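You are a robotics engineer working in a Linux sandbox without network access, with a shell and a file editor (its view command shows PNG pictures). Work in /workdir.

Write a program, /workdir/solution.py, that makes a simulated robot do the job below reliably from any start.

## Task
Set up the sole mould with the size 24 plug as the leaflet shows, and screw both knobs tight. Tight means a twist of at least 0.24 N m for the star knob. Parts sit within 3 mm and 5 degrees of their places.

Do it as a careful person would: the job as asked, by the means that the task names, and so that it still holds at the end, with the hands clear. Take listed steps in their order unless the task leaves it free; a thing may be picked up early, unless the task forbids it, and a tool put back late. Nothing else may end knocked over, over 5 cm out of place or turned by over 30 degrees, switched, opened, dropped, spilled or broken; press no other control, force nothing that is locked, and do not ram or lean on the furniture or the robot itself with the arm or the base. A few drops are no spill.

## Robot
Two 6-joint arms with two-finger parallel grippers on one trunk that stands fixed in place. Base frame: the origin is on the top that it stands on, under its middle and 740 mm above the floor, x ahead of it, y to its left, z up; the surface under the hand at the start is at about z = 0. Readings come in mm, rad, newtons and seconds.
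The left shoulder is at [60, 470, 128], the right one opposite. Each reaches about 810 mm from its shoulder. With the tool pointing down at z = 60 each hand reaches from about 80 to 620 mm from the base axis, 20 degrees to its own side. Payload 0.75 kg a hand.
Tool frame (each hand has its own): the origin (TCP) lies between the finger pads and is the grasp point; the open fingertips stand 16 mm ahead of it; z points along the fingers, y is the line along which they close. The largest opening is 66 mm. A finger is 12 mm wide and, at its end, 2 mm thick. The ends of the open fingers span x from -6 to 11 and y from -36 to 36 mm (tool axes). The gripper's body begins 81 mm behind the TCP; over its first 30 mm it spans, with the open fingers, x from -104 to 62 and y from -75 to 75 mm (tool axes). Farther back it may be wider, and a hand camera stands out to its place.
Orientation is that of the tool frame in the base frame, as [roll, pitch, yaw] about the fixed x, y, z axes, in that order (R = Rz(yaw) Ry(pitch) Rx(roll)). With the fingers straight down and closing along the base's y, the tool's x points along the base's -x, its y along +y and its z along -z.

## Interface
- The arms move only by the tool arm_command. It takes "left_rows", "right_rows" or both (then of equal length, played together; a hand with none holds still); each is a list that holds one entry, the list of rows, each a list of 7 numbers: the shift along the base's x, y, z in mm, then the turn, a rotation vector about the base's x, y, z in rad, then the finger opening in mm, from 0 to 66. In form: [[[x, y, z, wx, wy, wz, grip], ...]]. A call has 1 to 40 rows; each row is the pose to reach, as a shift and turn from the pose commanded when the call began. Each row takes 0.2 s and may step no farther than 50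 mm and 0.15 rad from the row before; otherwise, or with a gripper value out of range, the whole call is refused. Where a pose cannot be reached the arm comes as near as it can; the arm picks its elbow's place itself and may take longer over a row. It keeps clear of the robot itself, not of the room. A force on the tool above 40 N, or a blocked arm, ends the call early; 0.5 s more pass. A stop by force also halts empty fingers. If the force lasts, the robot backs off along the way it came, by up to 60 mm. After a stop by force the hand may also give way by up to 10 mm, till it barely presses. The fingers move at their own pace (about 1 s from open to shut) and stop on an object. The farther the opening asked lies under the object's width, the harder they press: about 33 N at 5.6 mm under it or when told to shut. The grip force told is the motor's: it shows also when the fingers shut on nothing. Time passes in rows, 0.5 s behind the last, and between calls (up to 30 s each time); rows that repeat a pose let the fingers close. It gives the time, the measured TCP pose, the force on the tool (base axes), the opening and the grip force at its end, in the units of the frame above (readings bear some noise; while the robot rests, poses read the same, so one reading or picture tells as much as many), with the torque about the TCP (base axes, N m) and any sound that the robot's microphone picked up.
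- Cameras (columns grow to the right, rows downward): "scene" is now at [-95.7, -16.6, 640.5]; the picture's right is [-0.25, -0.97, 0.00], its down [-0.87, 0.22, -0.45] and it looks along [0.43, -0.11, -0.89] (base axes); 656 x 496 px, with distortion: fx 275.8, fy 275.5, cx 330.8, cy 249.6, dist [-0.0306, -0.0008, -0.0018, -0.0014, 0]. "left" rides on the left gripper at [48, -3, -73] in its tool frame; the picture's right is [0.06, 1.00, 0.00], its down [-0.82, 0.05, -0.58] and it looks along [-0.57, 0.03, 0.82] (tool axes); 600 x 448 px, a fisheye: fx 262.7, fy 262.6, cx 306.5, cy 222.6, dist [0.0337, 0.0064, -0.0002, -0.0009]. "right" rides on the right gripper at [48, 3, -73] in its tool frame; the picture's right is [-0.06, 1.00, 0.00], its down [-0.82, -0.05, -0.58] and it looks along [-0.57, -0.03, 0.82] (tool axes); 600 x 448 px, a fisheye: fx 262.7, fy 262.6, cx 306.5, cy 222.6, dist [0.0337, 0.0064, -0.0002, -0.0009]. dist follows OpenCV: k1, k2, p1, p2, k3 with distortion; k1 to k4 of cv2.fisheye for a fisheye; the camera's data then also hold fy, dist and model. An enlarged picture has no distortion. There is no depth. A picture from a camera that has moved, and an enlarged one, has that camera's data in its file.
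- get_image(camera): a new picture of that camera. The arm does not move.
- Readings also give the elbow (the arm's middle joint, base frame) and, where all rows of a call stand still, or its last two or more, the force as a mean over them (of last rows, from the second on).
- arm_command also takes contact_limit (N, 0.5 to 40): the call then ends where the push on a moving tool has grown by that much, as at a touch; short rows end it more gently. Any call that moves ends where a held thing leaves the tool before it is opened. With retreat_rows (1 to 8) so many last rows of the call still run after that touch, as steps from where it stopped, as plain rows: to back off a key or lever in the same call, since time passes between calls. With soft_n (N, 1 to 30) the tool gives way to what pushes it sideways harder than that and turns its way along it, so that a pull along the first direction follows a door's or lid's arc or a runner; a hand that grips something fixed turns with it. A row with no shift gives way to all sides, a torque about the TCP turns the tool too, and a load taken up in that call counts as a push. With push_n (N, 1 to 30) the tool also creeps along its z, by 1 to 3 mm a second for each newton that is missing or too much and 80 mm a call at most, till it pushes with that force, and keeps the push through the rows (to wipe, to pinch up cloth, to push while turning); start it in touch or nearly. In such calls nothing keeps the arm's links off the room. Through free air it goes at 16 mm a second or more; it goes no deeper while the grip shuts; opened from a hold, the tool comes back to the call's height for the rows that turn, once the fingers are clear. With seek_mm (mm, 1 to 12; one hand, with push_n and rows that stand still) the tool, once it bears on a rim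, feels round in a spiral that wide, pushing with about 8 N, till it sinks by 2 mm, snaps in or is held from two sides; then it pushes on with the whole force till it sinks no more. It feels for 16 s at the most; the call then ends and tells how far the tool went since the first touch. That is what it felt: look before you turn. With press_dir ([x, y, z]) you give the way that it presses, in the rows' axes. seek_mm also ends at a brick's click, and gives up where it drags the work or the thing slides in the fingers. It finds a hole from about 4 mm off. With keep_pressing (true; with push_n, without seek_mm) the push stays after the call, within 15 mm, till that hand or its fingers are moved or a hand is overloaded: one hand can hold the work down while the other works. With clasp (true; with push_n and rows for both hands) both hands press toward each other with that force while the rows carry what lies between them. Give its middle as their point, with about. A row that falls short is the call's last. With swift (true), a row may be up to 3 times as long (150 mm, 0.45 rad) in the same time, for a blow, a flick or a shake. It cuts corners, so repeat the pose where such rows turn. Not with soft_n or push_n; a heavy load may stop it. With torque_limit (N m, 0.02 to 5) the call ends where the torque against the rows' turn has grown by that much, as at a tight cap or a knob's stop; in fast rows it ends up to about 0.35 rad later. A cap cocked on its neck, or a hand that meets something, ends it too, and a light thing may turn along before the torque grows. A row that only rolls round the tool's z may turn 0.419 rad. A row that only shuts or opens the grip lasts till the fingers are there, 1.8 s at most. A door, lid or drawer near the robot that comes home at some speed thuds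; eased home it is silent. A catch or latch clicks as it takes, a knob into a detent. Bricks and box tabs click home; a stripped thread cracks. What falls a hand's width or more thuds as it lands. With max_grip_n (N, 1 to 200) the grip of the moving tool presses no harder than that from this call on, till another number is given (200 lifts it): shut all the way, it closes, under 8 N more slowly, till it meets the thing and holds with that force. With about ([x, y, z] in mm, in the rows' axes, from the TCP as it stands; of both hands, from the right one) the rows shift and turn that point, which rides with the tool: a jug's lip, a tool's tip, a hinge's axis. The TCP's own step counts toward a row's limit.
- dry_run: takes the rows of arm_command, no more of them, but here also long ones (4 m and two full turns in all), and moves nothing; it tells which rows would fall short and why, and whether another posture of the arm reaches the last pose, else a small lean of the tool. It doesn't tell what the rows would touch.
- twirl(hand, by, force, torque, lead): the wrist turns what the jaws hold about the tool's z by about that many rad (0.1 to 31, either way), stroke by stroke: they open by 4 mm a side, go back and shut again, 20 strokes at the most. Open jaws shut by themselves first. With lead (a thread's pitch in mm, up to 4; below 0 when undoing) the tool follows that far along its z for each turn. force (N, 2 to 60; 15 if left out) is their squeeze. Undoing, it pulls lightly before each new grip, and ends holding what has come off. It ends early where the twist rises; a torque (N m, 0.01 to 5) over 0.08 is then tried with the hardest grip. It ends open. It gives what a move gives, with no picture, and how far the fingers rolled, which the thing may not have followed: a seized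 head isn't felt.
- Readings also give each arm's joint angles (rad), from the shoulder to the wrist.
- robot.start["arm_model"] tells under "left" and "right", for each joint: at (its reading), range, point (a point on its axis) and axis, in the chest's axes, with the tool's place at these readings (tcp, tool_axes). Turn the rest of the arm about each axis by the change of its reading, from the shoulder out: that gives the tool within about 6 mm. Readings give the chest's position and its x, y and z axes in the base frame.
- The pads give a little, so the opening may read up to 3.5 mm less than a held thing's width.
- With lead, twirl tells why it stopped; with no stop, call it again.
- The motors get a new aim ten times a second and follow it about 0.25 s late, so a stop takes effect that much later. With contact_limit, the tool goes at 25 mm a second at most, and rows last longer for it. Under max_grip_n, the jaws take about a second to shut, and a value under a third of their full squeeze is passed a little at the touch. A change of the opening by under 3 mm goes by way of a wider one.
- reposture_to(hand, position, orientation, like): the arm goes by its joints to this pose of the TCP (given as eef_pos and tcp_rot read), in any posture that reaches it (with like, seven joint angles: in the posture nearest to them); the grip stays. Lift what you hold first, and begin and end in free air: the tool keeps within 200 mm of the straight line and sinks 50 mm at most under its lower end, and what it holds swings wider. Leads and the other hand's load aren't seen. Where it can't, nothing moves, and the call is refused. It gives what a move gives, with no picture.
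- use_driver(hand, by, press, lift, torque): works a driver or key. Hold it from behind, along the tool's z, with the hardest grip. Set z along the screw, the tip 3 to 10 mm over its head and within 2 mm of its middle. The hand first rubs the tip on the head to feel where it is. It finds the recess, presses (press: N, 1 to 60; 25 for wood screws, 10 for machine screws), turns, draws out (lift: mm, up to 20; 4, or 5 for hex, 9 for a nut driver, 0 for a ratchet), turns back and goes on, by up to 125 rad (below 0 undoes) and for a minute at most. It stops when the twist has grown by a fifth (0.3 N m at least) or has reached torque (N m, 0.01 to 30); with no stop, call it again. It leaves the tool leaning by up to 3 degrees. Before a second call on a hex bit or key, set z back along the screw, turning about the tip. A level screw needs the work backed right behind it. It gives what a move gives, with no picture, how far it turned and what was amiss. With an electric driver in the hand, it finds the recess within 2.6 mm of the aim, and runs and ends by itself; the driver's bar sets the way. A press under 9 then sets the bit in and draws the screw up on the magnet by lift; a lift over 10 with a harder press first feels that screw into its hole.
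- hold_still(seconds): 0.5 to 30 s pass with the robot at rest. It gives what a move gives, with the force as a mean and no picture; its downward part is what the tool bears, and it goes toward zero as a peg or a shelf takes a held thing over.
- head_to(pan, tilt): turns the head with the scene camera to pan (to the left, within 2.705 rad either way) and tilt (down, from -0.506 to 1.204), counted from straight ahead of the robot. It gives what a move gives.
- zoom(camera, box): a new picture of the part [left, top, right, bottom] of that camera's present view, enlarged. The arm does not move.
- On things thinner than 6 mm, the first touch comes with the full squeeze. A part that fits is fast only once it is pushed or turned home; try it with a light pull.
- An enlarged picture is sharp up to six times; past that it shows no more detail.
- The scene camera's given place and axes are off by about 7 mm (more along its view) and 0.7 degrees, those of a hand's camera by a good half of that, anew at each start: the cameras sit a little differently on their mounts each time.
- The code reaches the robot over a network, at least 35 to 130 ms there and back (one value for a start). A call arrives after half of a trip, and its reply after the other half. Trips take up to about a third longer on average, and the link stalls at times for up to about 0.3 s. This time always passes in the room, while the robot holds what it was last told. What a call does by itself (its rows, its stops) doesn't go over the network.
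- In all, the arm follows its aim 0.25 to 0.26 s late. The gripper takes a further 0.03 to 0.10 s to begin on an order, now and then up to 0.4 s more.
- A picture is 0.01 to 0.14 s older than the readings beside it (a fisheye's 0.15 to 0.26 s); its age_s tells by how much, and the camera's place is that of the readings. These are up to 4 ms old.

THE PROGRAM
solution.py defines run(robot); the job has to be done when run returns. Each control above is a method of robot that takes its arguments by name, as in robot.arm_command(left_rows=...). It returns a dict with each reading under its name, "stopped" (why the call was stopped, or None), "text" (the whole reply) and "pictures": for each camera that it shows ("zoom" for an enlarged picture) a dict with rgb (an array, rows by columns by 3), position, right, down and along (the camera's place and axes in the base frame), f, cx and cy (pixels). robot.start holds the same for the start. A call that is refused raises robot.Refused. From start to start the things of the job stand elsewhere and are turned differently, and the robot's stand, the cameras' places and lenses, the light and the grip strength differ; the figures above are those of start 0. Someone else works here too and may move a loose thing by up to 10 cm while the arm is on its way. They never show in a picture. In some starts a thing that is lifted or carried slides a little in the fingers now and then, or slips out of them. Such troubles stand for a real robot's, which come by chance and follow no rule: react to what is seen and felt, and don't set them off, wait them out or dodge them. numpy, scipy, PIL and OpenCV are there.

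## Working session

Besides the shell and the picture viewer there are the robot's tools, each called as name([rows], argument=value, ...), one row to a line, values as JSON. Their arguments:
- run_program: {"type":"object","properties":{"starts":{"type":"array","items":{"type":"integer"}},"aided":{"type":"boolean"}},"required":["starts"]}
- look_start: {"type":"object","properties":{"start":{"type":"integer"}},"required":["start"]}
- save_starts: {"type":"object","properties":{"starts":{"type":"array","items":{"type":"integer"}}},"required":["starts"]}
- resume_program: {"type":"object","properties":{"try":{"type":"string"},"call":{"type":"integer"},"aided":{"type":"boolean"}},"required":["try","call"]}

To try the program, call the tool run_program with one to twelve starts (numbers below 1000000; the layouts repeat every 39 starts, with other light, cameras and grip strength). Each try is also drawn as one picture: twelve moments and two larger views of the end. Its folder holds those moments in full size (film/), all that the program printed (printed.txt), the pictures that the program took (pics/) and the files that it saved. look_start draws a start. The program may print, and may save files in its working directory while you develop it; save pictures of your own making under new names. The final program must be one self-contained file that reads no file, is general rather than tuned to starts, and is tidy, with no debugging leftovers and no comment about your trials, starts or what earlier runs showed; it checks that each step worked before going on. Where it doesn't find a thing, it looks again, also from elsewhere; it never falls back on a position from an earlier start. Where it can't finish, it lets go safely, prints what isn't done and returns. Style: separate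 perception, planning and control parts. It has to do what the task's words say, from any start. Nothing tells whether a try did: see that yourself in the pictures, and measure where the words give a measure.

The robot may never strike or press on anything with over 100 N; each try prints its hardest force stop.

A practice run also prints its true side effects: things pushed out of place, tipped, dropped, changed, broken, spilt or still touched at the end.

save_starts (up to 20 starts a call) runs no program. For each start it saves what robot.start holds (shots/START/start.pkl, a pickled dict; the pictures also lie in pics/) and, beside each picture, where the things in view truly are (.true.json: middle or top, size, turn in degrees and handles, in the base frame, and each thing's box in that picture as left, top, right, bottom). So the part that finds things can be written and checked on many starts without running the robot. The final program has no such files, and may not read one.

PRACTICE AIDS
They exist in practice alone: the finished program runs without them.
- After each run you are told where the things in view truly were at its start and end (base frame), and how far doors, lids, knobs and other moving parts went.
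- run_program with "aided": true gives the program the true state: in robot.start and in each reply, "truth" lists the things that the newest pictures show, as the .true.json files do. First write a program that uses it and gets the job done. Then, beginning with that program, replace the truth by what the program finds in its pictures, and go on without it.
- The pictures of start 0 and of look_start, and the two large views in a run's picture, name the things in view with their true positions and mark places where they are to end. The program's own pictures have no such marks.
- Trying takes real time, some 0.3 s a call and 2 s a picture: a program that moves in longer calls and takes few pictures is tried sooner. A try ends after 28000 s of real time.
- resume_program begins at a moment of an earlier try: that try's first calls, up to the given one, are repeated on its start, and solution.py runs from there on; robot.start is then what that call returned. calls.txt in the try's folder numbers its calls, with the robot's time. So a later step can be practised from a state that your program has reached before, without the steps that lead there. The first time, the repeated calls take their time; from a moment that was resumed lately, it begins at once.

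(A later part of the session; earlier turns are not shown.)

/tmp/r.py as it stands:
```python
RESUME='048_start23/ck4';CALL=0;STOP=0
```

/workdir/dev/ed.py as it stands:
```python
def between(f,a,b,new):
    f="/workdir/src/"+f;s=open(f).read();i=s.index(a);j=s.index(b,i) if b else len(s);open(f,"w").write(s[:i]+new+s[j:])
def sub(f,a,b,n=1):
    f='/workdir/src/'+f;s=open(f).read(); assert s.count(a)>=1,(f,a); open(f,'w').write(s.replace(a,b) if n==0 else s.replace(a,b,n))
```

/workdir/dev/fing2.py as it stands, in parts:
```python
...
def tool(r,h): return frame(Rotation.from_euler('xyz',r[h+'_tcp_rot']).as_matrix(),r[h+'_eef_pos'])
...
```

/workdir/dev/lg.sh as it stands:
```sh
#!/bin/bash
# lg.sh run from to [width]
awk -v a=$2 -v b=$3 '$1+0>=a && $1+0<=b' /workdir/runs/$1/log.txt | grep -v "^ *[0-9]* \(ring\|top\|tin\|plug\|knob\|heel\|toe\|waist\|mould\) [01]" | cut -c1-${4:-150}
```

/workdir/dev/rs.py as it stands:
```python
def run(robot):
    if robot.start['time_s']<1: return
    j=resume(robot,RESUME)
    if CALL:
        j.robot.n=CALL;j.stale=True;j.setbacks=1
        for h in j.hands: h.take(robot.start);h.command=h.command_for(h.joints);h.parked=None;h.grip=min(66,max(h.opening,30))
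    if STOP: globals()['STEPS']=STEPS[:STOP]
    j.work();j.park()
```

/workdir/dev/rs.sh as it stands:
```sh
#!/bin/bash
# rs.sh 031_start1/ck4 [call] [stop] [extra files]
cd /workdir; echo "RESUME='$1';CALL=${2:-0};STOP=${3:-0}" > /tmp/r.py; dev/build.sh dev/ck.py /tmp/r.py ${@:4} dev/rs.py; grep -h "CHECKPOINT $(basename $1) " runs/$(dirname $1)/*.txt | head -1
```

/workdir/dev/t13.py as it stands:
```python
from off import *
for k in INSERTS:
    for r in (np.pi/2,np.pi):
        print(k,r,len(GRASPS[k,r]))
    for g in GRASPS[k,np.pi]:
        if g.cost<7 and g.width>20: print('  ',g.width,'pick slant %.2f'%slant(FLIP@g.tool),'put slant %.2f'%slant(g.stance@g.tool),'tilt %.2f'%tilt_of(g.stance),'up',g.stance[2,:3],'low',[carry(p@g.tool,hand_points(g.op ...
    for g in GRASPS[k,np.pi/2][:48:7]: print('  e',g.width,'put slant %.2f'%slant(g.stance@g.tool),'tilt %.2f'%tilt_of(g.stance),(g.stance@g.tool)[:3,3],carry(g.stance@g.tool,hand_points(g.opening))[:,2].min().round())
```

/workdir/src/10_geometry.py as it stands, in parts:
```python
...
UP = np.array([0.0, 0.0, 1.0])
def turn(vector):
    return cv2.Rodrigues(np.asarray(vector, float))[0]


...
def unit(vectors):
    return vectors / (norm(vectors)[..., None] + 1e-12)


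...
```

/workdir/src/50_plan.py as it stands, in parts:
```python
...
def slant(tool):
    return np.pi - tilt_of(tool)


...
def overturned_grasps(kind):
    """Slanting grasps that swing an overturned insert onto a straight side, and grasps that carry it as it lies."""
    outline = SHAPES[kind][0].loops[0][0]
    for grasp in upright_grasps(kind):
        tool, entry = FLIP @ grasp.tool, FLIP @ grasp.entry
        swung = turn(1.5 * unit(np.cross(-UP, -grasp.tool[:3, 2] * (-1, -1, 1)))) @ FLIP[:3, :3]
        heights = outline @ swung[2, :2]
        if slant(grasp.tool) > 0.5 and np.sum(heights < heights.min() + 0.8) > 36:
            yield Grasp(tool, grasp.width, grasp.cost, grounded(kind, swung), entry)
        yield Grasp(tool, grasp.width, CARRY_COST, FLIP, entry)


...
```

```bash
cd /workdir/dev; export OMP_NUM_THREADS=1; python3 - <<'E'
from ed import *
sub('50_plan.py','turn(1.5 * unit(np.cross(-UP, -grasp.tool[:3, 2] * (-1, -1, 1))))','turn(1.5 * unit(np.cross(UP, grasp.tool[:3, 2])))')
E
python3 t13.py | grep -v "  e \|slant 0.85 put" ; cd ..; dev/rs.sh 048_start31/ck1 109 2
```

```text
heel 1.5707963267948966 92
heel 3.141592653589793 104
   48.8 pick slant 0.65 put slant 0.85 tilt 1.64 up [-1.   -0.   -0.07] low [np.float64(27.0), np.float64(2.0)]
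   48.8 pick slant 0.65 put slant 0.85 tilt 1.64 up [-1.   -0.   -0.07] low [np.float64(20.0), np.float64(17.0)]
   46.6 pick slant 0.65 put slant 0.85 tilt 1.64 up [-0.    1.   -0.07] low [np.float64(20.0), np.float64(25.0)]
   46.6 pick slant 0.65 put slant 0.85 tilt 1.64 up [ 0.   -1.   -0.07] low [np.float64(27.0), np.float64(9.0)]
   46.6 pick slant 0.65 put slant 0.85 tilt 1.64 up [ 0.   -1.   -0.07] low [np.float64(20.0), np.float64(25.0)]
   46.6 pick slant 0.65 put slant 0.85 tilt 1.64 up [-0.    1.   -0.07] low [np.float64(27.0), np.float64(9.0)]
toe 1.5707963267948966 70
toe 3.141592653589793 74
   61.5 pick slant 0.65 put slant 0.85 tilt 1.64 up [ 1.    0.   -0.07] low [np.float64(20.0), np.float64(19.0)]
   61.5 pick slant 0.65 put slant 0.85 tilt 1.64 up [ 1.    0.   -0.07] low [np.float64(27.0), np.float64(4.0)]
waist 1.5707963267948966 92
waist 3.141592653589793 100
   52.0 pick slant 0.65 put slant 0.85 tilt 1.64 up [ 1.    0.   -0.07] low [np.float64(20.0), np.float64(17.0)]
   52.0 pick slant 0.65 put slant 0.85 tilt 1.64 up [-1.   -0.   -0.07] low [np.float64(27.0), np.float64(8.0)]
   52.0 pick slant 0.65 put slant 0.85 tilt 1.64 up [-1.   -0.   -0.07] low [np.float64(20.0), np.float64(23.0)]
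   52.0 pick slant 0.65 put slant 0.85 tilt 1.64 up [ 1.    0.   -0.07] low [np.float64(27.0), np.float64(2.0)]
  83 CHECKPOINT ck1 83 97.8 real 222
```

```bash
cd /workdir/dev; export OMP_NUM_THREADS=1; python3 - <<'E'
from ed import *
sub('50_plan.py','if slant(grasp.tool) > 0.5 and np.sum','if 0.5 < grasp.tool[2, 0] < 0.7 and np.sum')
E
python3 t13.py | grep -v "  e " ; cd ..; dev/rs.sh 048_start31/ck1 109 2
```

```text
heel 1.5707963267948966 92
heel 3.141592653589793 95
   48.8 pick slant 0.65 put slant 0.85 tilt 1.64 up [-1.   -0.   -0.07] low [np.float64(20.0), np.float64(17.0)]
   46.6 pick slant 0.65 put slant 0.85 tilt 1.64 up [-0.    1.   -0.07] low [np.float64(20.0), np.float64(25.0)]
   46.6 pick slant 0.65 put slant 0.85 tilt 1.64 up [ 0.   -1.   -0.07] low [np.float64(20.0), np.float64(25.0)]
toe 1.5707963267948966 70
toe 3.141592653589793 71
   61.5 pick slant 0.65 put slant 0.85 tilt 1.64 up [ 1.    0.   -0.07] low [np.float64(20.0), np.float64(19.0)]
waist 1.5707963267948966 92
waist 3.141592653589793 94
   52.0 pick slant 0.65 put slant 0.85 tilt 1.64 up [ 1.    0.   -0.07] low [np.float64(20.0), np.float64(17.0)]
   52.0 pick slant 0.65 put slant 0.85 tilt 1.64 up [-1.   -0.   -0.07] low [np.float64(20.0), np.float64(23.0)]
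  83 CHECKPOINT ck1 83 97.8 real 222
```

resume_program(try="048_start31", call=109, aided=true)

```text
start 31: the program ran to its end; ended at 358 s after 203 calls; force stops 0; side effects: none; picture: runs/050_start31/film.png
truly, at the start (base frame, mm): heel insert middle [294.0, 129.0, 8.0], turned -64.0 degrees; waist insert middle [443.0, 130.0, 8.0], turned 139.0 degrees; toe insert middle [240.0, 351.0, 8.0], turned -161.0 degrees; size plug middle [295.0, -330.0, 8.0], turned -14.0 degrees; ring plate middle [443.0, 319.0, 7.0], turned -173.0 degrees; top plate middle [428.0, -326.0, 22.0], turned -76.0 degrees; star knob middle [162.0, -37.0, 14.0], turned -10.0 degrees; star knob middle [179.0, -305.0, 14.0], turned 151.0 degrees; mould leaflet middle [628.0, -67.0, 133.0], turned -90.0 degrees; size plug middle [255.0, -380.0, 8.0], turned -90.0 degrees
truly, at the end (base frame, mm): heel insert middle [365.0, -15.0, 26.0], turned -90.0 degrees; waist insert middle [443.0, 130.0, 8.0], turned 139.0 degrees; toe insert middle [364.0, -115.0, 26.0], turned -90.0 degrees; size plug middle [295.0, -330.0, 8.0], turned -14.0 degrees; ring plate middle [443.0, 319.0, 7.0], turned -173.0 degrees; top plate middle [428.0, -326.0, 22.0], turned -76.0 degrees; star knob middle [162.0, -37.0, 14.0], turned -10.0 degrees; star knob middle [179.0, -305.0, 14.0], turned 151.0 degrees; size plug middle [310.0, -410.0, 8.0], turned -90.0 degrees; size plug middle [255.0, -380.0, 8.0], turned -90.0 degrees; sealed wax tin middle [645.0, -470.0, 30.0], turned -78.0 degrees
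```

```bash
cd /workdir; dev/lg.sh 050_start31 0 400 170 | grep -v "settle\|{23\|descend"
```

```text
 127   patch [374. 368.   8.]
 127   attitudes toe [(1.24, 0.77, 0.3), (1.13, 0.69, 0.3), (1.11, 0.64, 1.5), (1.03, 0.58, 0.2), (0.97, 0.5, 1.6), (0.89, 0.52, 0.5)]
 127   faces [(1.259, 0.79, 0.26), (1.27, 0.793, 2.86)] tread 1.02
 133   attitudes toe [(1.36, 0.89, 0.2), (1.36, 0.89, 0.2), (1.36, 0.89, 0.2), (1.36, 0.89, 0.3), (1.36, 0.89, 0.3), (1.36, 0.89, 0.3)]
 133   faces [(1.36, 0.892, 0.25), (1.411, 0.922, 2.93)] tread 1.06
 133   identified 0.92 [368.5 358.7  19.8] tilt 2.93 True
 133   sits toe 0.6 16.2 [   1.   489.1    9.7   87.1 -150.6   17.3]
 135 MOVE toe left 1.09 w 61.5 slant 0.54 rest 3.1 False [368. 360.  27.] (np.float64(1.6), array([272., 248.]))
 139   inspect toe 0.96 [-0.3  0.3 -0.7 -3.3  0.4  0.6]
 142   inspect toe 0.99 [ 0.2  0.1 -0.1 -0.2  0.3  0. ]
 149   at [-0.9 -0.6 -1.7 -0.3  0.2  0.1]
 150   gripped 61.0 61.5 30.8
 153   held 0.98 [ 0.4 -0.2 -0.2 -0.2 -0.8 -0.3]
 153     TRUE toe i [379. 375.  67.] mine-true [  8.6 -14.5  -0.2] yaw -26.0 -26.9
 158   held 0.99 [ 0.  -0.   0.2 -0.3 -0.  -0.1]
 158     TRUE toe i [247. 259.  79.] mine-true [  6.9 -13.4  -0.2] yaw 20.0 17.4
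 163   held 0.97 [ 0.1 -0.  -0.  -0.  -0.2 -0. ]
 163     TRUE toe i [272. 264.  42.] mine-true [  7.2 -13.3  -0.5] yaw 21.0 18.6
 187   patch [293. 257.   8.]
 187   attitudes toe [(1.41, 0.92, 1.6), (0.95, 0.56, 0.2), (0.95, 0.54, 1.3), (0.93, 0.55, 0.2), (0.9, 0.48, 1.3), (0.89, 0.48, 1.3)]
 187   faces [(1.237, 0.76, 1.56), (1.414, 0.93, 1.58)] tread 1.05
 193   attitudes toe [(1.46, 0.98, 1.6), (1.46, 0.98, 1.6), (1.45, 0.97, 1.6), (1.45, 0.97, 1.6), (1.45, 0.97, 1.6), (1.38, 0.91, 1.6)]
 193   faces [(1.389, 0.915, 1.59), (1.457, 0.976, 1.57)] tread 0.98
 193   identified 0.98 [277.4 248.6  33.1] tilt 1.57 False
 193   sits toe -17.8 48.4 [-97.4 375.3  15.3 -74.9  58.3 -57.7]
 195 MOVE toe left 0.0 w 15.7 slant 0.00 rest 1.6 False [270. 247.  33.] (np.float64(0.9), array([274., 248.]))
 208   at [ 0.  -0.3 -0.   0.2 -0.   0. ]
 209   gripped 15.4 15.7 31.0
 212   held 0.95 [ 0.5 -0.  -0.5 -0.4 -0.9  0.1]
 212     TRUE toe i [270. 263.  88.] mine-true [  6.1 -13.5   0.4] yaw -112.0 117.3
 217   held 0.95 [ 0.1 -0.  -0.   0.  -0.1  0. ]
 217     TRUE toe i [240. 255.  76.] mine-true [  5.6 -13.2   0.2] yaw -162.0 -165.0
 222   held 0.93 [ 0.1  0.  -0.2 -0.  -0.4 -0.2]
 222     TRUE toe i [273. 263.  37.] mine-true [  5.5 -12.6   0.9] yaw -162.0 -165.5
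 248   patch [287. 251.   8.]
 248   attitudes toe [(1.47, 0.98, 0.0), (1.47, 0.98, 0.0), (1.47, 0.98, 0.0), (1.47, 0.98, 0.0), (1.47, 0.98, 0.0), (1.23, 0.74, 1.1)]
 248   faces [(1.467, 0.978, 0.01), (1.287, 0.817, 3.14)] tread 19.93
 255   attitudes toe [(1.46, 0.97, 0.0), (1.46, 0.97, 0.0), (1.45, 0.96, 0.0), (1.41, 0.92, 0.1), (1.25, 0.78, 0.3), (1.23, 0.77, 0.6)]
 255   faces [(1.459, 0.97, 0.01), (1.165, 0.707, 3.01)] tread 8.29
 255   identified 0.97 [279.3 247.4   7.9] tilt 0.00 False
 255   sits toe -17.8 -17.8 [-87.9 376.2 -17.8  -0.    0.  -70.9]
 258 MOVE toe left 0.79 w 61.5 slant 0.45 rest 0.0 True [279. 247.   0.] (np.float64(0.0), array([ 367., -129.]))
 272   at [-0.5  0.3  0.2  0.1  0.3 -0.1]
 273   gripped 60.8 61.5 30.8
 276   held 0.99 [-0.4 -0.2 -0.2 -0.4  0.1 -0.3]
 276     TRUE toe i [286. 267.  59.] mine-true [  6.8 -13.8  -0. ] yaw -161.0 -161.7
 281   held 0.99 [-0.2  0.  -0.  -0.2  0.  -0.2]
 281     TRUE toe i [362. -98.  77.] mine-true [  2.3 -14.6  -0.3] yaw -90.0 -91.0
 284   held 0.99 [ 0.   0.   0.  -0.1  0.  -0.1]
 284     TRUE toe i [ 363. -113.   39.] mine-true [  2.7 -14.1  -0.1] yaw -90.0 -90.7
 289   held 0.99 [-0.  -0.   0.   0.1 -0.   0.1]
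 289     TRUE toe i [ 363. -112.   33.] mine-true [  3.2 -14.5  -0.1] yaw -90.0 -90.7
 289   hover [-0.9  1.7 -4.1  0.5 -0.1 -0. ] [ -2.   2. -11.   7.  10.  -1.]
 293   hover [ 0.3  0.7  0.1  0.2  0.2 -0.2] [-1.  0. -7.  6.  5.  1.]
 298   held 0.98 [ 0.   0.   0.  -0.2 -0.  -0.1]
 298     TRUE toe i [ 365. -113.   37.] mine-true [  2.3 -15.    0.2] yaw -90.0 -90.8
 298   hover [ 0.1  0.1  0.2  0.   0.3 -0.2] [-0. -0. -6.  5.  4.  2.]
 303   held 0.99 [-0.  -0.  -0.   0.  -0.1  0. ]
 303     TRUE toe i [ 365. -113.   31.] mine-true [  2.6 -14.9  -0.7] yaw -90.0 -90.4
 303   rim 7.8 low 4.6 high 4.7 [0.4 0.2 4.6 0.1 0.1 0.3] -0.3
 306   down [-0.2 -0.6  0.4  0.4  0.4  0.1] -1.3
 310   inspect toe 0.94 [ 0.1  0.1 -0.  -0.1 -0.  -0.2]
 310   sits toe -0.1 0.1 [-0.2 -0.5 -0.  -0.1 -0.  -0. ]
 310 Done: toe insert
 310 CHECKPOINT ck2 310 353.8 real 401
```

View /workdir/runs/050_start31/film.png

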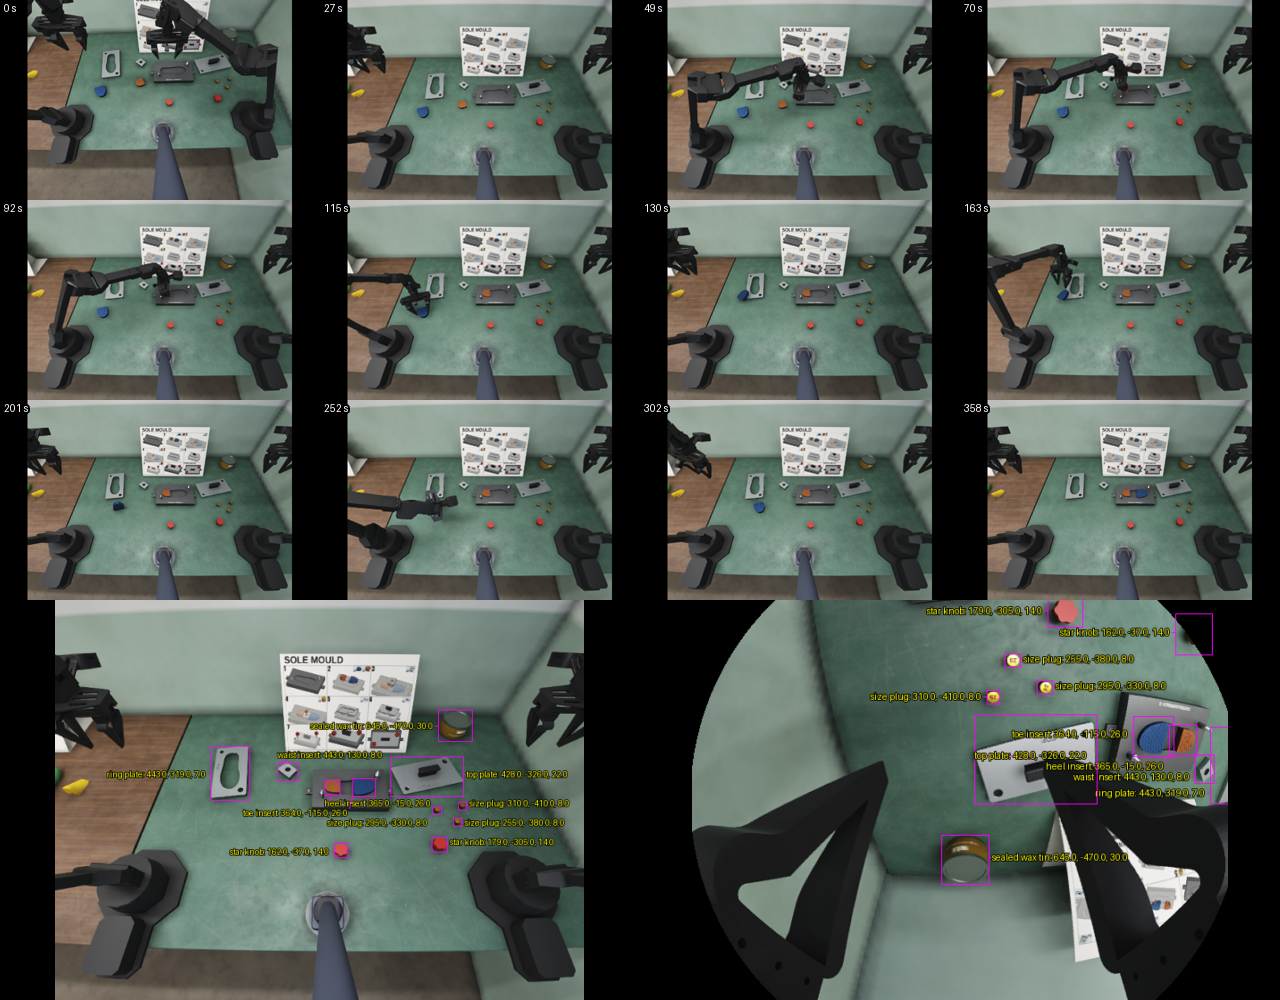

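```bash
cd /workdir; ls; wc -l src/*; cat dev/build.sh dev/rs.sh dev/ck.py
```

```text
bak
dev
pics
runs
shots
solution.py
src
start0
tmp
    19 src/00_head.py
     2 src/01_debug.py
    84 src/10_geometry.py
    47 src/15_arms.py
   187 src/20_shapes.py
   270 src/30_camera.py
   277 src/33_search.py
    75 src/35_fingers.py
    63 src/38_calibration.py
   304 src/40_scene.py
   104 src/45_eye.py
   362 src/50_plan.py
   248 src/70_hand.py
   532 src/80_job.py
     8 src/90_main.py
  2582 total
#!/bin/bash
cd /workdir; cat src/*.py $@ > solution.py
#!/bin/bash
# rs.sh 031_start1/ck4 [call] [stop] [extra files]
cd /workdir; echo "RESUME='$1';CALL=${2:-0};STOP=${3:-0}" > /tmp/r.py; dev/build.sh dev/ck.py /tmp/r.py ${@:4} dev/rs.py; grep -h "CHECKPOINT $(basename $1) " runs/$(dirname $1)/*.txt | head -1

import pickle,os,time,signal
np.set_printoptions(precision=2,suppress=True,linewidth=200)
class Counting:
    def __init__(s,r,n=0): s.r=r;s.n=n;s.start=r.start;s.Refused=r.Refused
    def __getattr__(s,k):
        f=getattr(s.r,k)
        def g(**a):
            s.n+=1
            signal.setitimer(signal.ITIMER_VIRTUAL,150)
            if s.n>4000: os._exit(3)
            r=f(**a)
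            if k=='get_image' and 'truth' in r: s.truth=r['truth']
            return r
        return g
def CHECKPOINT(j,name=None):
    robot=j.robot;name=name or 'ck%d'%j.done
    class P(pickle.Pickler):
        def persistent_id(s,o):
            if o is robot: return 'robot'
            if isinstance(o,type) and globals().get(o.__name__) is o: return ('c',o.__name__)
            if isinstance(o,Prism):
                for k,v in SHAPES.items():
                    for i,p in enumerate(v):
                        if p is o: return ('p',k,i)
    log('CHECKPOINT',name,robot.n,max(h.reply['time_s'] for h in j.hands),'real %.0f'%(time.time()-T0))
    with open(name+'.pkl','wb') as f: P(f).dump((j,robot.n))
def load(path,robot):
    class U(pickle.Unpickler):
        def persistent_load(s,i): return robot if i=='robot' else globals()[i[1]] if i[0]=='c' else SHAPES[i[1]][i[2]]
    j,robot.n=U(open(path,'rb')).load();return j
T0=time.time()
_print=print
def log(*a,**k):
    with open('log.txt','a') as f: _print('%4d'%(ROBOT[0].n if ROBOT else 0),*a,**k,file=f)
def print(*a,**k):
    log(*a,**k)
    if str(a[0])!='Done:': _print('%4d'%(ROBOT[0].n if ROBOT else 0),' '.join(map(str,a))[:110])
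ROBOT=[]
_run=run
def run(robot):
    robot=Counting(robot);ROBOT.append(robot);_run(robot)
def resume(robot,path):
    robot=Counting(robot);ROBOT.append(robot);return load('/workdir/runs/'+path+'.pkl',robot)
_load=load
def load(path,robot):
    j=_load(path,robot)
    for t in j.scene.things:
        for k,v in (('aloft',False),('rest',0.0),('tight',False)): t.__dict__.setdefault(k,v)
    for h in j.hands: h.__dict__.setdefault('rested',False)
    j.__dict__.setdefault('setbacks',0);j.scene.__dict__.setdefault('first_sight',j.scene.sight)
    return j

_look=Job.look
def _l(j,hand,read=False):
    _look(j,hand,read)
    tr=getattr(j.robot,'truth',None) if 'truth' in j.robot.__dict__ else None
    if tr and hand.held:
        p=hand.pose@hand.held.pose;m=carry(p,(0,0,{'top':21,'knob':13.5}.get(hand.held.kind,SHAPES[hand.held.kind][0].top/2)))
        c=[t for t in tr if 'centre' in t and norm(np.array(t['centre'])-m)<25]
        if c:
            t=min(c,key=lambda t:norm(np.array(t['centre'])-m));log('    TRUE',t['name'][:5],np.array(t['centre']),'mine-true',(m-t['centre']).round(1),'yaw',t.get('yaw'),round(np.degrees(yaw_of(p)),1))
Job.look=_l
```

```bash
cd /workdir; cat src/80_job.py
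```

```text
STEPS = ("heel", "toe", "waist", "plug", "ring", "top", "knob", "knob")
NAMES = {"heel": "heel insert", "toe": "toe insert", "waist": "waist insert", "plug": "size 24 plug",
         "ring": "ring plate", "top": "top plate", "knob": "star knob", "mould": "mould"}
# Where the hands wait, as x, distance to the side and z, and the head's pan and tilt, for each way of looking.
LOOKOUTS = (((290, 450, 300), 0.0, 1.0), ((130, 250, 330), -0.45, 1.0), ((130, 250, 330), 0.45, 1.0),
            ((400, 420, 330), 0.0, 1.2))
# Heel and toe go in a little short of their ends, and are then pushed there to make room for the waist.
END_PLAY = {"heel": -1.5, "toe": 0.6}
# How far a part's underside may seem to stand above its seat; a knob has only to be on its thread.
PROUD = {"knob": 10.5}
TIGHT = 0.42
ROLL_LIMIT = 2.78


def lowest_and_highest(kind, pose, goal):
    """How far the lowest and the highest point of a part's underside are above where they are to be."""
    outline = SHAPES[kind][0].loops[0][0][::8]
    heights = carry(pose, np.c_[outline, np.zeros(len(outline))])[:, 2] - goal[2, 3]
    return heights.min(), heights.max()


def spiral(radius):
    """Sideways shifts that wind out to a radius and back to the middle."""
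    angle = np.linspace(0, 6 * np.pi, 25)[1:]
    return radius * np.c_[np.cos(angle), np.sin(angle)] * np.clip(np.minimum(angle / 4.5, (angle[-1] - angle) / 3), 0, 1)[:, None]


class Job:
    def __init__(self, robot):
        self.robot = robot
        self.scene = Scene(robot)
        self.hands = [Hand(robot, side) for side in SIDES]
        self.planner = Planner(self.scene, self.hands)
        self.failed_grasps, self.wrong_plugs = [], []
        self.stale = True
        self.done = self.setbacks = 0

    # -- Looking --

    def park(self, place=LOOKOUTS[0][0]):
        for hand in sorted(self.hands, key=lambda hand: hand.parked is not None):
            if hand.parked != place:
                pose = frame(fingers_down(np.pi), np.multiply(place, (1, -SIDES[hand.side], 1)))
                try:
                    path = self.planner.route(hand, pose)
                except Setback:
                    hand.lift(max(5.0, 200 - hand.pose[2, 3]))
                    hand.reposture(hand.joints_for(pose))
                else:
                    hand.follow(path, pace=48)
                hand.parked = place

    def candidates(self, kind):
        things = [thing for thing in self.scene.all(kind) if not thing.seated]
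        if kind == "plug":
            things = [plug for plug in things if all(norm(plug.place - place) > 8 for place in self.wrong_plugs)]
            return [plug for plug in sorted(things, key=lambda plug: plug.size)[-1:] if plug.size > -0.05]
        return things

    def find(self, kind):
        """The loose parts of a kind, after a look at the table with both arms out of the way."""
        for place, pan, tilt in LOOKOUTS:
            self.park(place)
            sight = self.scene.overlook(pan, tilt)
            if self.stale or self.scene.disturbed(sight) or not self.candidates(kind):
                self.scene.survey(sight)
            self.stale = not self.scene.all("mould")
            if not self.stale and kind in LARGE and not self.candidates(kind):
                self.scene.search_aloft(sight, kind)
            if not self.stale and kind in INSERTS and (self.setbacks or not self.candidates(kind)):
                self.scene.search_tumbled(sight, kind)
            if not self.stale and self.candidates(kind):
                self.park()
                return self.candidates(kind)
        raise Setback(f"the {NAMES['mould' if self.stale else kind]} was not found")

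    def wake(self, hand):
        """Before its first work, a hand gets its bearings over the mould."""
        if hand.eye.mount is not None:
            return
        for heading, height in ((0.7, 130), (-0.5, 110), (1.7, 120)):
            side = SIDES[hand.side]
            place = self.scene.mould.place + (-70, -90 * side, height)
            hand.follow(self.planner.route(hand, frame(fingers_down(np.pi + heading * side), place)))
            if hand.eye.mount is not None or hand.eye.find_mount(hand.opening):
                self.look(hand)
        if hand.eye.mount is None:
            raise Setback(f"the {hand.side} camera does not show the fingers")

    def loosen(self, target=None):
        """Allows for things having shifted a little since the last picture."""
        for thing in self.scene.things:
            shift, yaw = (0, 0) if thing.kind in ("mould", "leaflet") else (2.0, 0.03) if thing is target else (0.6, 0.008)
            thing.cov = lying(shift, yaw)

    def look(self, hand, read=False):
        """Measures where the hand truly is and how it holds its part; with read, also how a plug's digits stand."""
        focus = (carry(hand.pose @ hand.held.pose, 15 * UP), 20) if read else None
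        sight = hand.see(focus)
        if hand.held:
            hand.held.cov = np.diag(np.square([1.5, 0.7, 1.5, 0.03, 0.06, 0.03]))
            before = hand.held.pose
            if hand.held.rest and hand.held.kind == "knob":
                hand.held.free_spin(0.2)
            share = hand.eye.measure_held(sight, hand.held)
            if hand.held.rest and hand.held.kind in RESTS:
                hand.held.unspin(before)
            DEBUG and log("  held", round(share, 2), (difference(hand.held.pose, before) * [1, 1, 1, 57, 57, 57]).round(1))
            if share < 0.45 or not hand.holding:
                raise Setback(f"the {NAMES[hand.held.kind]} has slipped")
            if read:
                self.scene.read_size(View([], hand.eye.mount), sight.pictures[-1], hand.held)
        self.loosen()
        hand.eye.settle(sight, self.scene.things)

    def look_at(self, hand, thing, read=False):
        """Measures where a loose thing lies; with read, also the size on a plug."""
        if thing.aloft:
            if not self.inspect(hand, thing, (1.5, 1.5, 1.5, 0.04, 0.04, 0.03)):
                raise Setback(f"the {NAMES[thing.kind]} is not where it was")
            return
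        sight = hand.see((thing.place + 15 * UP, 20) if read else None)
        self.loosen(thing)
        if hand.eye.settle(sight, self.scene.things).get(thing, 0) < 0.55:
            raise Setback(f"the {NAMES[thing.kind]} is not where it was")
        if read:
            self.scene.read_size(sight, sight.pictures[-1], thing)
            if thing.size < 0:
                self.wrong_plugs.append(thing.place)
                raise Setback("the plug is of another size")

    def inspect(self, hand, thing, spread):
        """Measures also the height and tilt of a thing that was let go; tells whether it was seen."""
        sight, others = hand.see(), self.scene.besides(thing)
        self.loosen()
        hand.eye.settle(sight, others, [thing])
        thing.cov = spread if np.ndim(spread) == 2 else np.diag(np.square(spread))
        before = thing.pose
        share = measure(View(sight.pictures, sight.pose), thing, others)
        DEBUG and log("  inspect", thing.kind, round(share, 2), (difference(thing.pose, before) * [1, 1, 1, 57, 57, 57]).round(1))
        return share > 0.45

    # -- Picking and placing --

    def come_up_to(self, move, opening):
        hand, thing = move.hand, move.thing
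        hand.grip = opening
        hand.follow(self.planner.route(hand, approach(thing.pose @ move.grasp.entry)[1]))
        self.look_at(hand, thing)

    def reach_in(self, hand, pose, grasp):
        hand.lower(approach(pose @ grasp.entry, 16.0)[0])
        hand.sink(pose @ grasp.entry)
        if grasp.entry is not grasp.tool:
            hand.go(pose @ grasp.tool, pace=15.0 if grasp.width else 6.0)

    def shove(self, move):
        self.come_up_to(move, OPEN)
        move.hand.set_grip(0)
        move.hand.go(approach(move.thing.pose @ move.grasp.entry)[0])
        self.stale = True
        self.reach_in(move.hand, move.thing.pose, move.grasp)
        tool = move.hand.pose
        move.hand.go(*approach(shifted(tool, -8 * unit((tool - move.thing.pose @ move.grasp.entry)[:3, 3]))))
        move.hand.grip = OPEN

    def pick(self, move):
        hand, thing, grasp = move.hand, move.thing, move.grasp
        self.come_up_to(move, grasp.opening)
        hand.go(approach(thing.pose @ grasp.entry)[0])
        self.look_at(hand, thing, read=thing.kind == "plug" and not thing.rest)
        self.failed_grasps.append((hand, grasp))
        self.reach_in(hand, thing.pose, grasp)
        DEBUG and log("  at", (difference(hand.pose, thing.pose @ grasp.tool) * [1, 1, 1, 57, 57, 57]).round(1))
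        if norm(difference(hand.pose, thing.pose @ grasp.tool)[:3]) > 6:
            raise Setback(f"the fingers do not get down to the {NAMES[thing.kind]}")
        hand.set_grip(0)
        DEBUG and log("  gripped", hand.opening, grasp.width, hand.reply[hand.side + "_gripper_force"])
        if abs(hand.opening + 0.7 - grasp.width) > 3.5:
            raise Setback(f"the fingers missed the {NAMES[thing.kind]}")
        self.scene.things.remove(thing)
        hand.held, hand.grasp = thing, grasp
        rise, thing.aloft = RISE.get(thing.kind, 22.0) if thing.aloft else 22.0, False
        thing.pose = inverse(hand.pose) @ thing.pose
        thing.pose[1, 3] = inverse(grasp.tool)[1, 3]
        hand.go(*approach(hand.pose, rise))
        self.look(hand)
        self.failed_grasps.pop()

    def bring(self, hand, goal, rise):
        """Carries the held part to a place above its goal."""
        hand.follow(self.planner.route(hand, approach(goal @ inverse(hand.held.pose), rise)[1]), pace=25)
        self.look(hand)

    def release(self, hand):
        """Lets go of the held part; returns it as a thing of the scene."""
        hand.trim = hand.trim * (not hand.laden)
        thing, hand.held = hand.held, None
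        thing.pose = hand.pose @ thing.pose
        self.scene.things.append(thing)
        hand.set_grip(min(hand.grasp.opening, hand.opening + 12))
        return thing

    def put_down(self, hand, goal):
        """Sets the held part on the table."""
        self.bring(hand, goal, 22.0)
        hand.lower(hand.tool_for(goal, 20 if hand.laden else 8))
        self.look(hand)
        hand.descend(goal, -0.5, free=3)
        thing = self.release(hand)
        if thing.rest:
            self.stale = True
        else:
            thing.pose = flat(*thing.place[:2], yaw_of(thing.pose))
        hand.go(*approach(hand.pose))

    def aim_for(self, kind, goal):
        """The seat, made to suit the parts that lie around it."""
        if kind == "waist":
            mould = self.scene.mould.pose
            slack = [(inverse(mould @ SEATS[end]) @ self.scene.all(end)[0].pose)[0, 3] for end in ("heel", "toe")]
            return goal @ flat(np.clip(np.mean(slack), -1, 1), 0)
        if kind == "plug":
            return self.scene.hole
        return goal @ flat(-END_PLAY.get(kind, 0), 0)

    def hover(self, hand, seat, height):
        """Brings the held part exactly over its seat."""
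        for k in range(5):
            hand.lower(hand.tool_for(self.aim_for(hand.held.kind, seat), height))
            if k != 1:
                self.look(hand)
            miss = difference(hand.pose @ hand.held.pose, shifted(self.aim_for(hand.held.kind, seat), height * UP))
            DEBUG and log("  hover", (miss * [1, 1, 1, 57, 57, 57]).round(1), (hand.trim * 1000).round())
            if k > 1 and norm(miss[:2]) < (1.2 if hand.laden else 0.7) and abs(miss[2]) < (3 if hand.laden else 1.5):
                break

    def release_height(self, hand):
        """The height above its seat down to which the part can be led before the fingertips touch."""
        kind = hand.held.kind
        tips = np.concatenate([finger_points([(-2.3, 1, 16), (7.4, 1, 16)], hand.opening, side) for side in (-1, 1)])
        spare = carry(inverse(hand.held.pose), tips)[:, 2].min()
        return max(DROP[kind], RIMS[kind][-1] + 1.2 - spare)

    def is_past(self, hand, goal, rim):
        self.look(hand)
        low, high = lowest_and_highest(hand.held.kind, hand.pose @ hand.held.pose, goal)
        DEBUG and log("  rim %.1f low %.1f high %.1f" % (rim, low, high),
                      (difference(hand.pose @ hand.held.pose, goal) * [1, 1, 1, 57, 57, 57]).round(1), hand.push)
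        return high < rim - 1

    def passes(self, hand, goal, rim):
        """Sinks a small part lightly past a rim, feeling around if it catches there."""
        height = max(0 if hand.held.kind == "plug" else rim - 3.2, self.release_height(hand))
        tool = hand.tool_for(goal, height)
        if rim == RIMS[hand.held.kind][0]:
            hand.lower(tool, rim + 5 - height, touching=True)
        else:
            hand.sink(tool)
        if self.is_past(hand, goal, rim):
            return True
        hand.sway(tool, spiral(1.5))
        return self.is_past(hand, goal, rim)

    def insert_small(self, hand, seat):
        """Leads an insert, the plug or a knob down into its seat; tells whether it went in."""
        kind = hand.held.kind
        self.hover(hand, seat, RIMS[kind][0] + 3.5)
        goal = self.aim_for(kind, seat)
        if not all(self.passes(hand, goal, rim) for rim in RIMS[kind]):
            return False
        hand.sink(hand.tool_for(goal, self.release_height(hand)))
        if kind in END_PLAY:
            hand.go(hand.tool_for(seat @ flat(2.0 * np.sign(END_PLAY[kind]), 0), self.release_height(hand)))
        return True

    def insert_plate(self, hand, seat):
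        """Leads a plate down over the studs; once on them it only goes down, for it would jam if it were lifted."""
        studs, rim = RIMS[hand.held.kind]
        self.hover(hand, seat, studs + 16)
        hand.descend(seat, studs - 6, free=studs + 3)
        if not self.is_past(hand, seat, studs):
            return False
        posts, lowest = POST_TOP - seat[2, 3], self.release_height(hand)
        for _ in range(4):
            hand.descend(seat, lowest, free=posts + 2, reach=np.inf)
            if hand.height_above(seat) < 1.5 or self.is_past(hand, seat, rim + 0.5):
                break
            hand.sway(hand.tool_for(seat, max(lowest, hand.height_above(seat) - 6)), spiral(2.0))
        return True

    def insert(self, hand, seat):
        """Brings the held part to its seat and into it, with a new start from above if it catches."""
        kind = hand.held.kind
        clear = RIMS[kind][0] + (24 if hand.laden else 10)
        goal = shifted(seat, DROP[kind] * UP)
        if kind == "top":
            # The plate hides the mould from the hand's camera, so this gets its bearings beside it first.
            self.bring(hand, shifted(goal, (-65, 0, 0)), RISE[kind] - 25)
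        else:
            self.bring(hand, goal, RISE.get(kind, 22.0))
        hand.go(hand.tool_for(seat, clear))
        for _ in range(5):
            self.look(hand, read=kind == "plug")
            if (self.planner.strain(hand, hand.tool_for(seat, 0)) == np.inf
                    or tilt_of(hand.grasp.tool @ hand.held.pose) > 0.35):
                break
            if self.insert_plate(hand, seat) if hand.laden else self.insert_small(hand, seat):
                DEBUG and log("  down", (difference(hand.pose @ hand.held.pose, seat) * [1, 1, 1, 57, 57, 57]).round(1), hand.push)
                return
            hand.lift(clear - lowest_and_highest(kind, hand.pose @ hand.held.pose, seat)[0])
        raise Setback(f"the {NAMES[kind]} does not go in")

    def sits(self, thing):
        """Notes and tells whether a thing that was measured lies in its seat."""
        seat = min(self.seats(thing.kind), key=lambda seat: norm(seat[:3, 3] - thing.place))
        low, high = lowest_and_highest(thing.kind, thing.pose, seat)
        DEBUG and log("  sits", thing.kind, round(low, 1), round(high, 1), (difference(thing.pose, seat) * [1, 1, 1, 57, 57, 57]).round(1))
        thing.seated = (-3 < low and high < PROUD.get(thing.kind, 2.5) and tilt_of(thing.pose) < 0.3 and norm((thing.place - seat[:3, 3])[:2]) < 2.8
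                        and (thing.kind in PERIOD or abs(wrapped(yaw_of(thing.pose) - yaw_of(seat))) < 0.08))
        if thing.seated:
            thing.pose = flat(*thing.place[:2], yaw_of(thing.pose), (thing.pose if thing.kind == "knob" else seat)[2, 3])
        return thing.seated

    def plug_is_in(self, sight, plug):
        """Tells whether the plug's digits show flush with the waist insert, and if so notes how they stand."""
        flush = Thing("plug", self.scene.hole)
        self.scene.read_size(sight, sight.pictures[-1], flush)
        if flush.size > 0:
            plug.pose, plug.aloft = flush.pose, False
        return flush.size > 0

    def turn_plug(self, hand, plug):
        """Turns the plug in its hole, under the fingertips, till its digits stand as the leaflet shows."""
        for _ in range(6):
            error = wrapped(yaw_of(plug.pose) - yaw_of(self.scene.mould.pose))
            DEBUG and log("  plug turned by %.1f" % np.degrees(error))
            if abs(error) < 0.05:
                plug.seated = True
                return
            tool = self.planner.over(hand, carry(plug.pose, plug.shape[0].top * UP))
            hand.grip = 8.0
            hand.go(shifted(tool, 20 * UP))
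            for _ in range(2):
                hand.lower(shifted(tool, 4 * UP))
            hand.sink(shifted(tool, -2.5 * UP))
            hand.roll(np.clip(1.5 * error, -0.5, 0.5), 0.03)
            hand.lift(30)
            hand.set_grip(40)
            if not self.plug_is_in(self.close_up(hand, plug), plug):
                break
        raise Setback("the plug is turned in its hole")

    def close_up(self, hand, thing):
        """A sight with an enlarged picture of a thing whose pose is in doubt."""
        sight = hand.see((thing.middle + 5 * UP, RADIUS[thing.kind] + 20))
        self.loosen()
        hand.eye.settle(sight, self.scene.besides(thing), [thing])
        return sight

    def leave(self, hand, seat):
        """Lets go of the part in its seat, and checks that it sits there."""
        thing = self.release(hand)
        thing.pose = flat(*thing.place[:2], yaw_of(thing.pose), seat[2, 3])
        hand.go(*approach(hand.pose, 16.0))
        if not (self.plug_is_in(self.close_up(hand, thing), thing) if thing.kind == "plug" else
                self.inspect(hand, thing, (0.8, 0.8, 1.2, 0.02, 0.02, 0.015)) and self.sits(thing)):
            raise Setback(f"the {NAMES[thing.kind]} does not sit in its place")
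        return thing

    def visit(self, hand, tool, thing):
        """Looks closely at a part that may have fallen or lie on something; tells whether it is in its seat."""
        self.wake(hand)
        hand.grip = OPEN
        hand.follow(self.planner.route(hand, tool))
        if thing.kind in LARGE:
            if not self.inspect(hand, thing, thing.cov):
                raise Setback(f"the {NAMES[thing.kind]} is not where it seemed")
            return self.sits(thing)
        sight = self.close_up(hand, thing)
        if thing.kind == "plug" and thing.aloft and self.plug_is_in(sight, thing):
            return True
        found = self.scene.identify(View(sight.pictures[1:], sight.pose), thing.kind, thing.middle, self.scene.besides(thing))
        if not found:
            raise Setback(f"the {NAMES[thing.kind]} is not where it seemed")
        vars(thing).update(vars(found))
        return thing.kind != "plug" and self.sits(thing)

    # -- The knobs --

    def start_knob(self, hand, seat):
        """Gives the held knob, which is on its stud, its first turn."""
        hand.roll(ROLL_LIMIT - hand.arm.sense * hand.joints[5], 0.3, torque=0.2)
        knob = self.release(hand)
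        knob.pose = flat(*seat[:2, 3], yaw_of(knob.pose), knob.place[2])
        return knob

    def regrip(self, hand, knob):
        """Winds the open hand back and takes the knob again; returns how high that still stands."""
        for looked in (False, True):
            tools = [knob.pose @ grasp.tool for grasp in GRASPS["knob", 0] if slant(grasp.tool) < 0.05]
            rolls = [hand.arm.sense * hand.joints_for(tool)[5] for tool in tools]
            if not looked:
                choice = np.argmin([roll if roll > -ROLL_LIMIT else np.inf for roll in rolls])
                hand.roll(rolls[choice] - hand.arm.sense * hand.joints[5], 0.41)
                if not self.inspect(hand, knob, (0.3, 0.3, 1.0, 0, 0, 0.06)):
                    raise Setback("the star knob is not on its stud")
        hand.lower(tools[choice], 3)
        hand.set_grip(0)
        if abs(hand.opening - GRASPS["knob", 0][0].width) > 3.5:
            raise Setback("the fingers missed the star knob")
        return knob.place[2] - PLATES_TOP

    def tighten(self, hand, knob):
        """Screws the knob down stroke by stroke, and then twists it in small steps till it is tight."""
        for _ in range(14):
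            height = self.regrip(hand, knob)
            grip = inverse(hand.pose) @ knob.pose
            before = hand.joints[5]
            free = hand.roll(ROLL_LIMIT - 0.3 - hand.arm.sense * hand.joints[5], 0.3 if height > 1.9 else 0.13, torque=0.15)
            twists = [hand.twist]
            while (not free or twists[-1] > 0.15) and hand.arm.sense * hand.command[5] < ROLL_LIMIT + 0.15 and min(twists[-2:] + [0] * (len(twists) < 2)) < TIGHT:
                hand.roll(0.05 if twists[-1] < TIGHT else 0.005, 0.1)
                twists.append(hand.twist)
            turned = abs(hand.joints[5] - before)
            DEBUG and log("  stroke from %.1f turned %.2f" % (height, turned), free, np.round(twists, 2), hand.opening, hand.push)
            knob.pose = flat(*knob.place[:2], yaw_of(hand.pose @ grip), max(PLATES_TOP, knob.place[2] - 0.2 * turned))
            hand.set_grip(50)
            if len(twists) > 1 and min(twists[-2:]) >= TIGHT:
                break
        else:
            raise Setback("the star knob does not get tight")
        seen = self.inspect(hand, knob, (0.3, 0.3, 1.0, 0, 0, 0.06))
        DEBUG and log("  tight at", knob.place[2] - PLATES_TOP)
        hand.go(*approach(hand.pose))
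        if not seen or knob.place[2] > PLATES_TOP + 2:
            raise Setback("the star knob is stuck above the plate")
        knob.seated = knob.tight = True

    # -- The steps --

    def seats(self, kind):
        """The poses in which a part of a kind can be set in."""
        mould = self.scene.mould.pose
        if kind != "knob":
            return [mould @ SEATS[kind]]
        taken = [knob.place[:2] for knob in self.scene.all(kind) if knob.tight]
        return [mould @ flat(*post, k * np.pi / 6, PLATES_TOP) for post in POSTS for k in range(12)
                if all(norm(carry(mould, (*post, 0))[:2] - place) > 10 for place in taken)]

    def plan(self, things):
        seats = self.seats(things[0].kind)
        moves = [self.planner.righting(thing, self.failed_grasps) if thing.rest else
                 self.planner.transfer(thing, seats, self.failed_grasps) for thing in things]
        if not any(moves):
            moves = [self.planner.shove(thing) for thing in things]
        if not any(moves):
            raise Setback(f"the {NAMES[things[0].kind]} is out of reach")
        move = min(filter(None, moves), key=lambda move: move.cost)
        DEBUG and log("MOVE", move.thing.kind, move.hand.side, round(move.cost, 2), "w", move.grasp.width, "slant %.2f" % slant(move.thing.pose @ move.grasp.tool), "rest", round(move.thing.rest, 1), move.final, move.thing.place.round(), move.goal is not None and (round(tilt_of(move.goal), 1), move.goal[:2, 3].round()))
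        return move

    def place_part(self, kind):
        """Takes a part to its seat, by way of the table where one grasp cannot do it; returns hand and part."""
        for _ in range(9):
            things = self.find(kind)
            for thing in [thing for thing in things if thing.aloft or thing.rest or self.setbacks and kind in INSERTS][:1]:
                hand, tool = self.planner.viewpoint(thing)
                if self.visit(hand, tool, thing):
                    return hand, thing
                self.park()
                things = [thing]
            move = self.plan(things)
            self.wake(move.hand)
            if move.goal is None:
                self.shove(move)
                continue
            self.pick(move)
            if move.final:
                self.insert(move.hand, move.goal)
                return move.hand, (self.start_knob if kind == "knob" else self.leave)(move.hand, move.goal)
            self.put_down(move.hand, move.goal)
        raise Setback(f"the {NAMES[kind]} cannot be brought to the mould")

    def fit_part(self, kind):
        hand, thing = self.place_part(kind)
        if kind == "knob":
            self.tighten(hand, thing)
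        elif kind == "plug":
            self.turn_plug(hand, thing)

    def let_go(self, hand):
        """Brings a hand out of its work, and sets down on the table what it still holds."""
        if hand.held and hand.holding:
            kind = hand.held.kind
            hand.lift(max(5.0, 75 - (hand.pose @ hand.held.pose)[2, 3]))
            lying_there = Thing(kind, hand.pose @ hand.held.pose)
            spot = self.planner.relay_spot(lying_there, (hand, hand.grasp), (hand, hand.grasp))
            if spot is not None:
                self.put_down(hand, spot)
                return
        hand.held = None
        if hand.parked is None:
            hand.set_grip(min(OPEN, max(hand.grip, hand.opening + 12)))
            hand.lift(max(5.0, 100 - hand.pose[2, 3]))

    def recover(self):
        self.stale = True
        for hand in self.hands:
            for _ in range(3):
                try:
                    self.let_go(hand)
                    break
                except Setback as why:
                    print("While letting go:", why)

    def work(self):
        """Does the steps in their order, each with several attempts; tells whether all were done."""
        while self.done < len(STEPS) and self.setbacks < 8:
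            try:
                self.fit_part(STEPS[self.done])
                print("Done:", NAMES[STEPS[self.done]])
                self.done, self.setbacks = self.done + 1, 0
                self.failed_grasps.clear()
                DEBUG and CHECKPOINT(self)
            except (Setback, self.robot.Refused) as why:
                print("Setback:", why)
                self.setbacks += 1
                self.recover()
        return self.done == len(STEPS)
```

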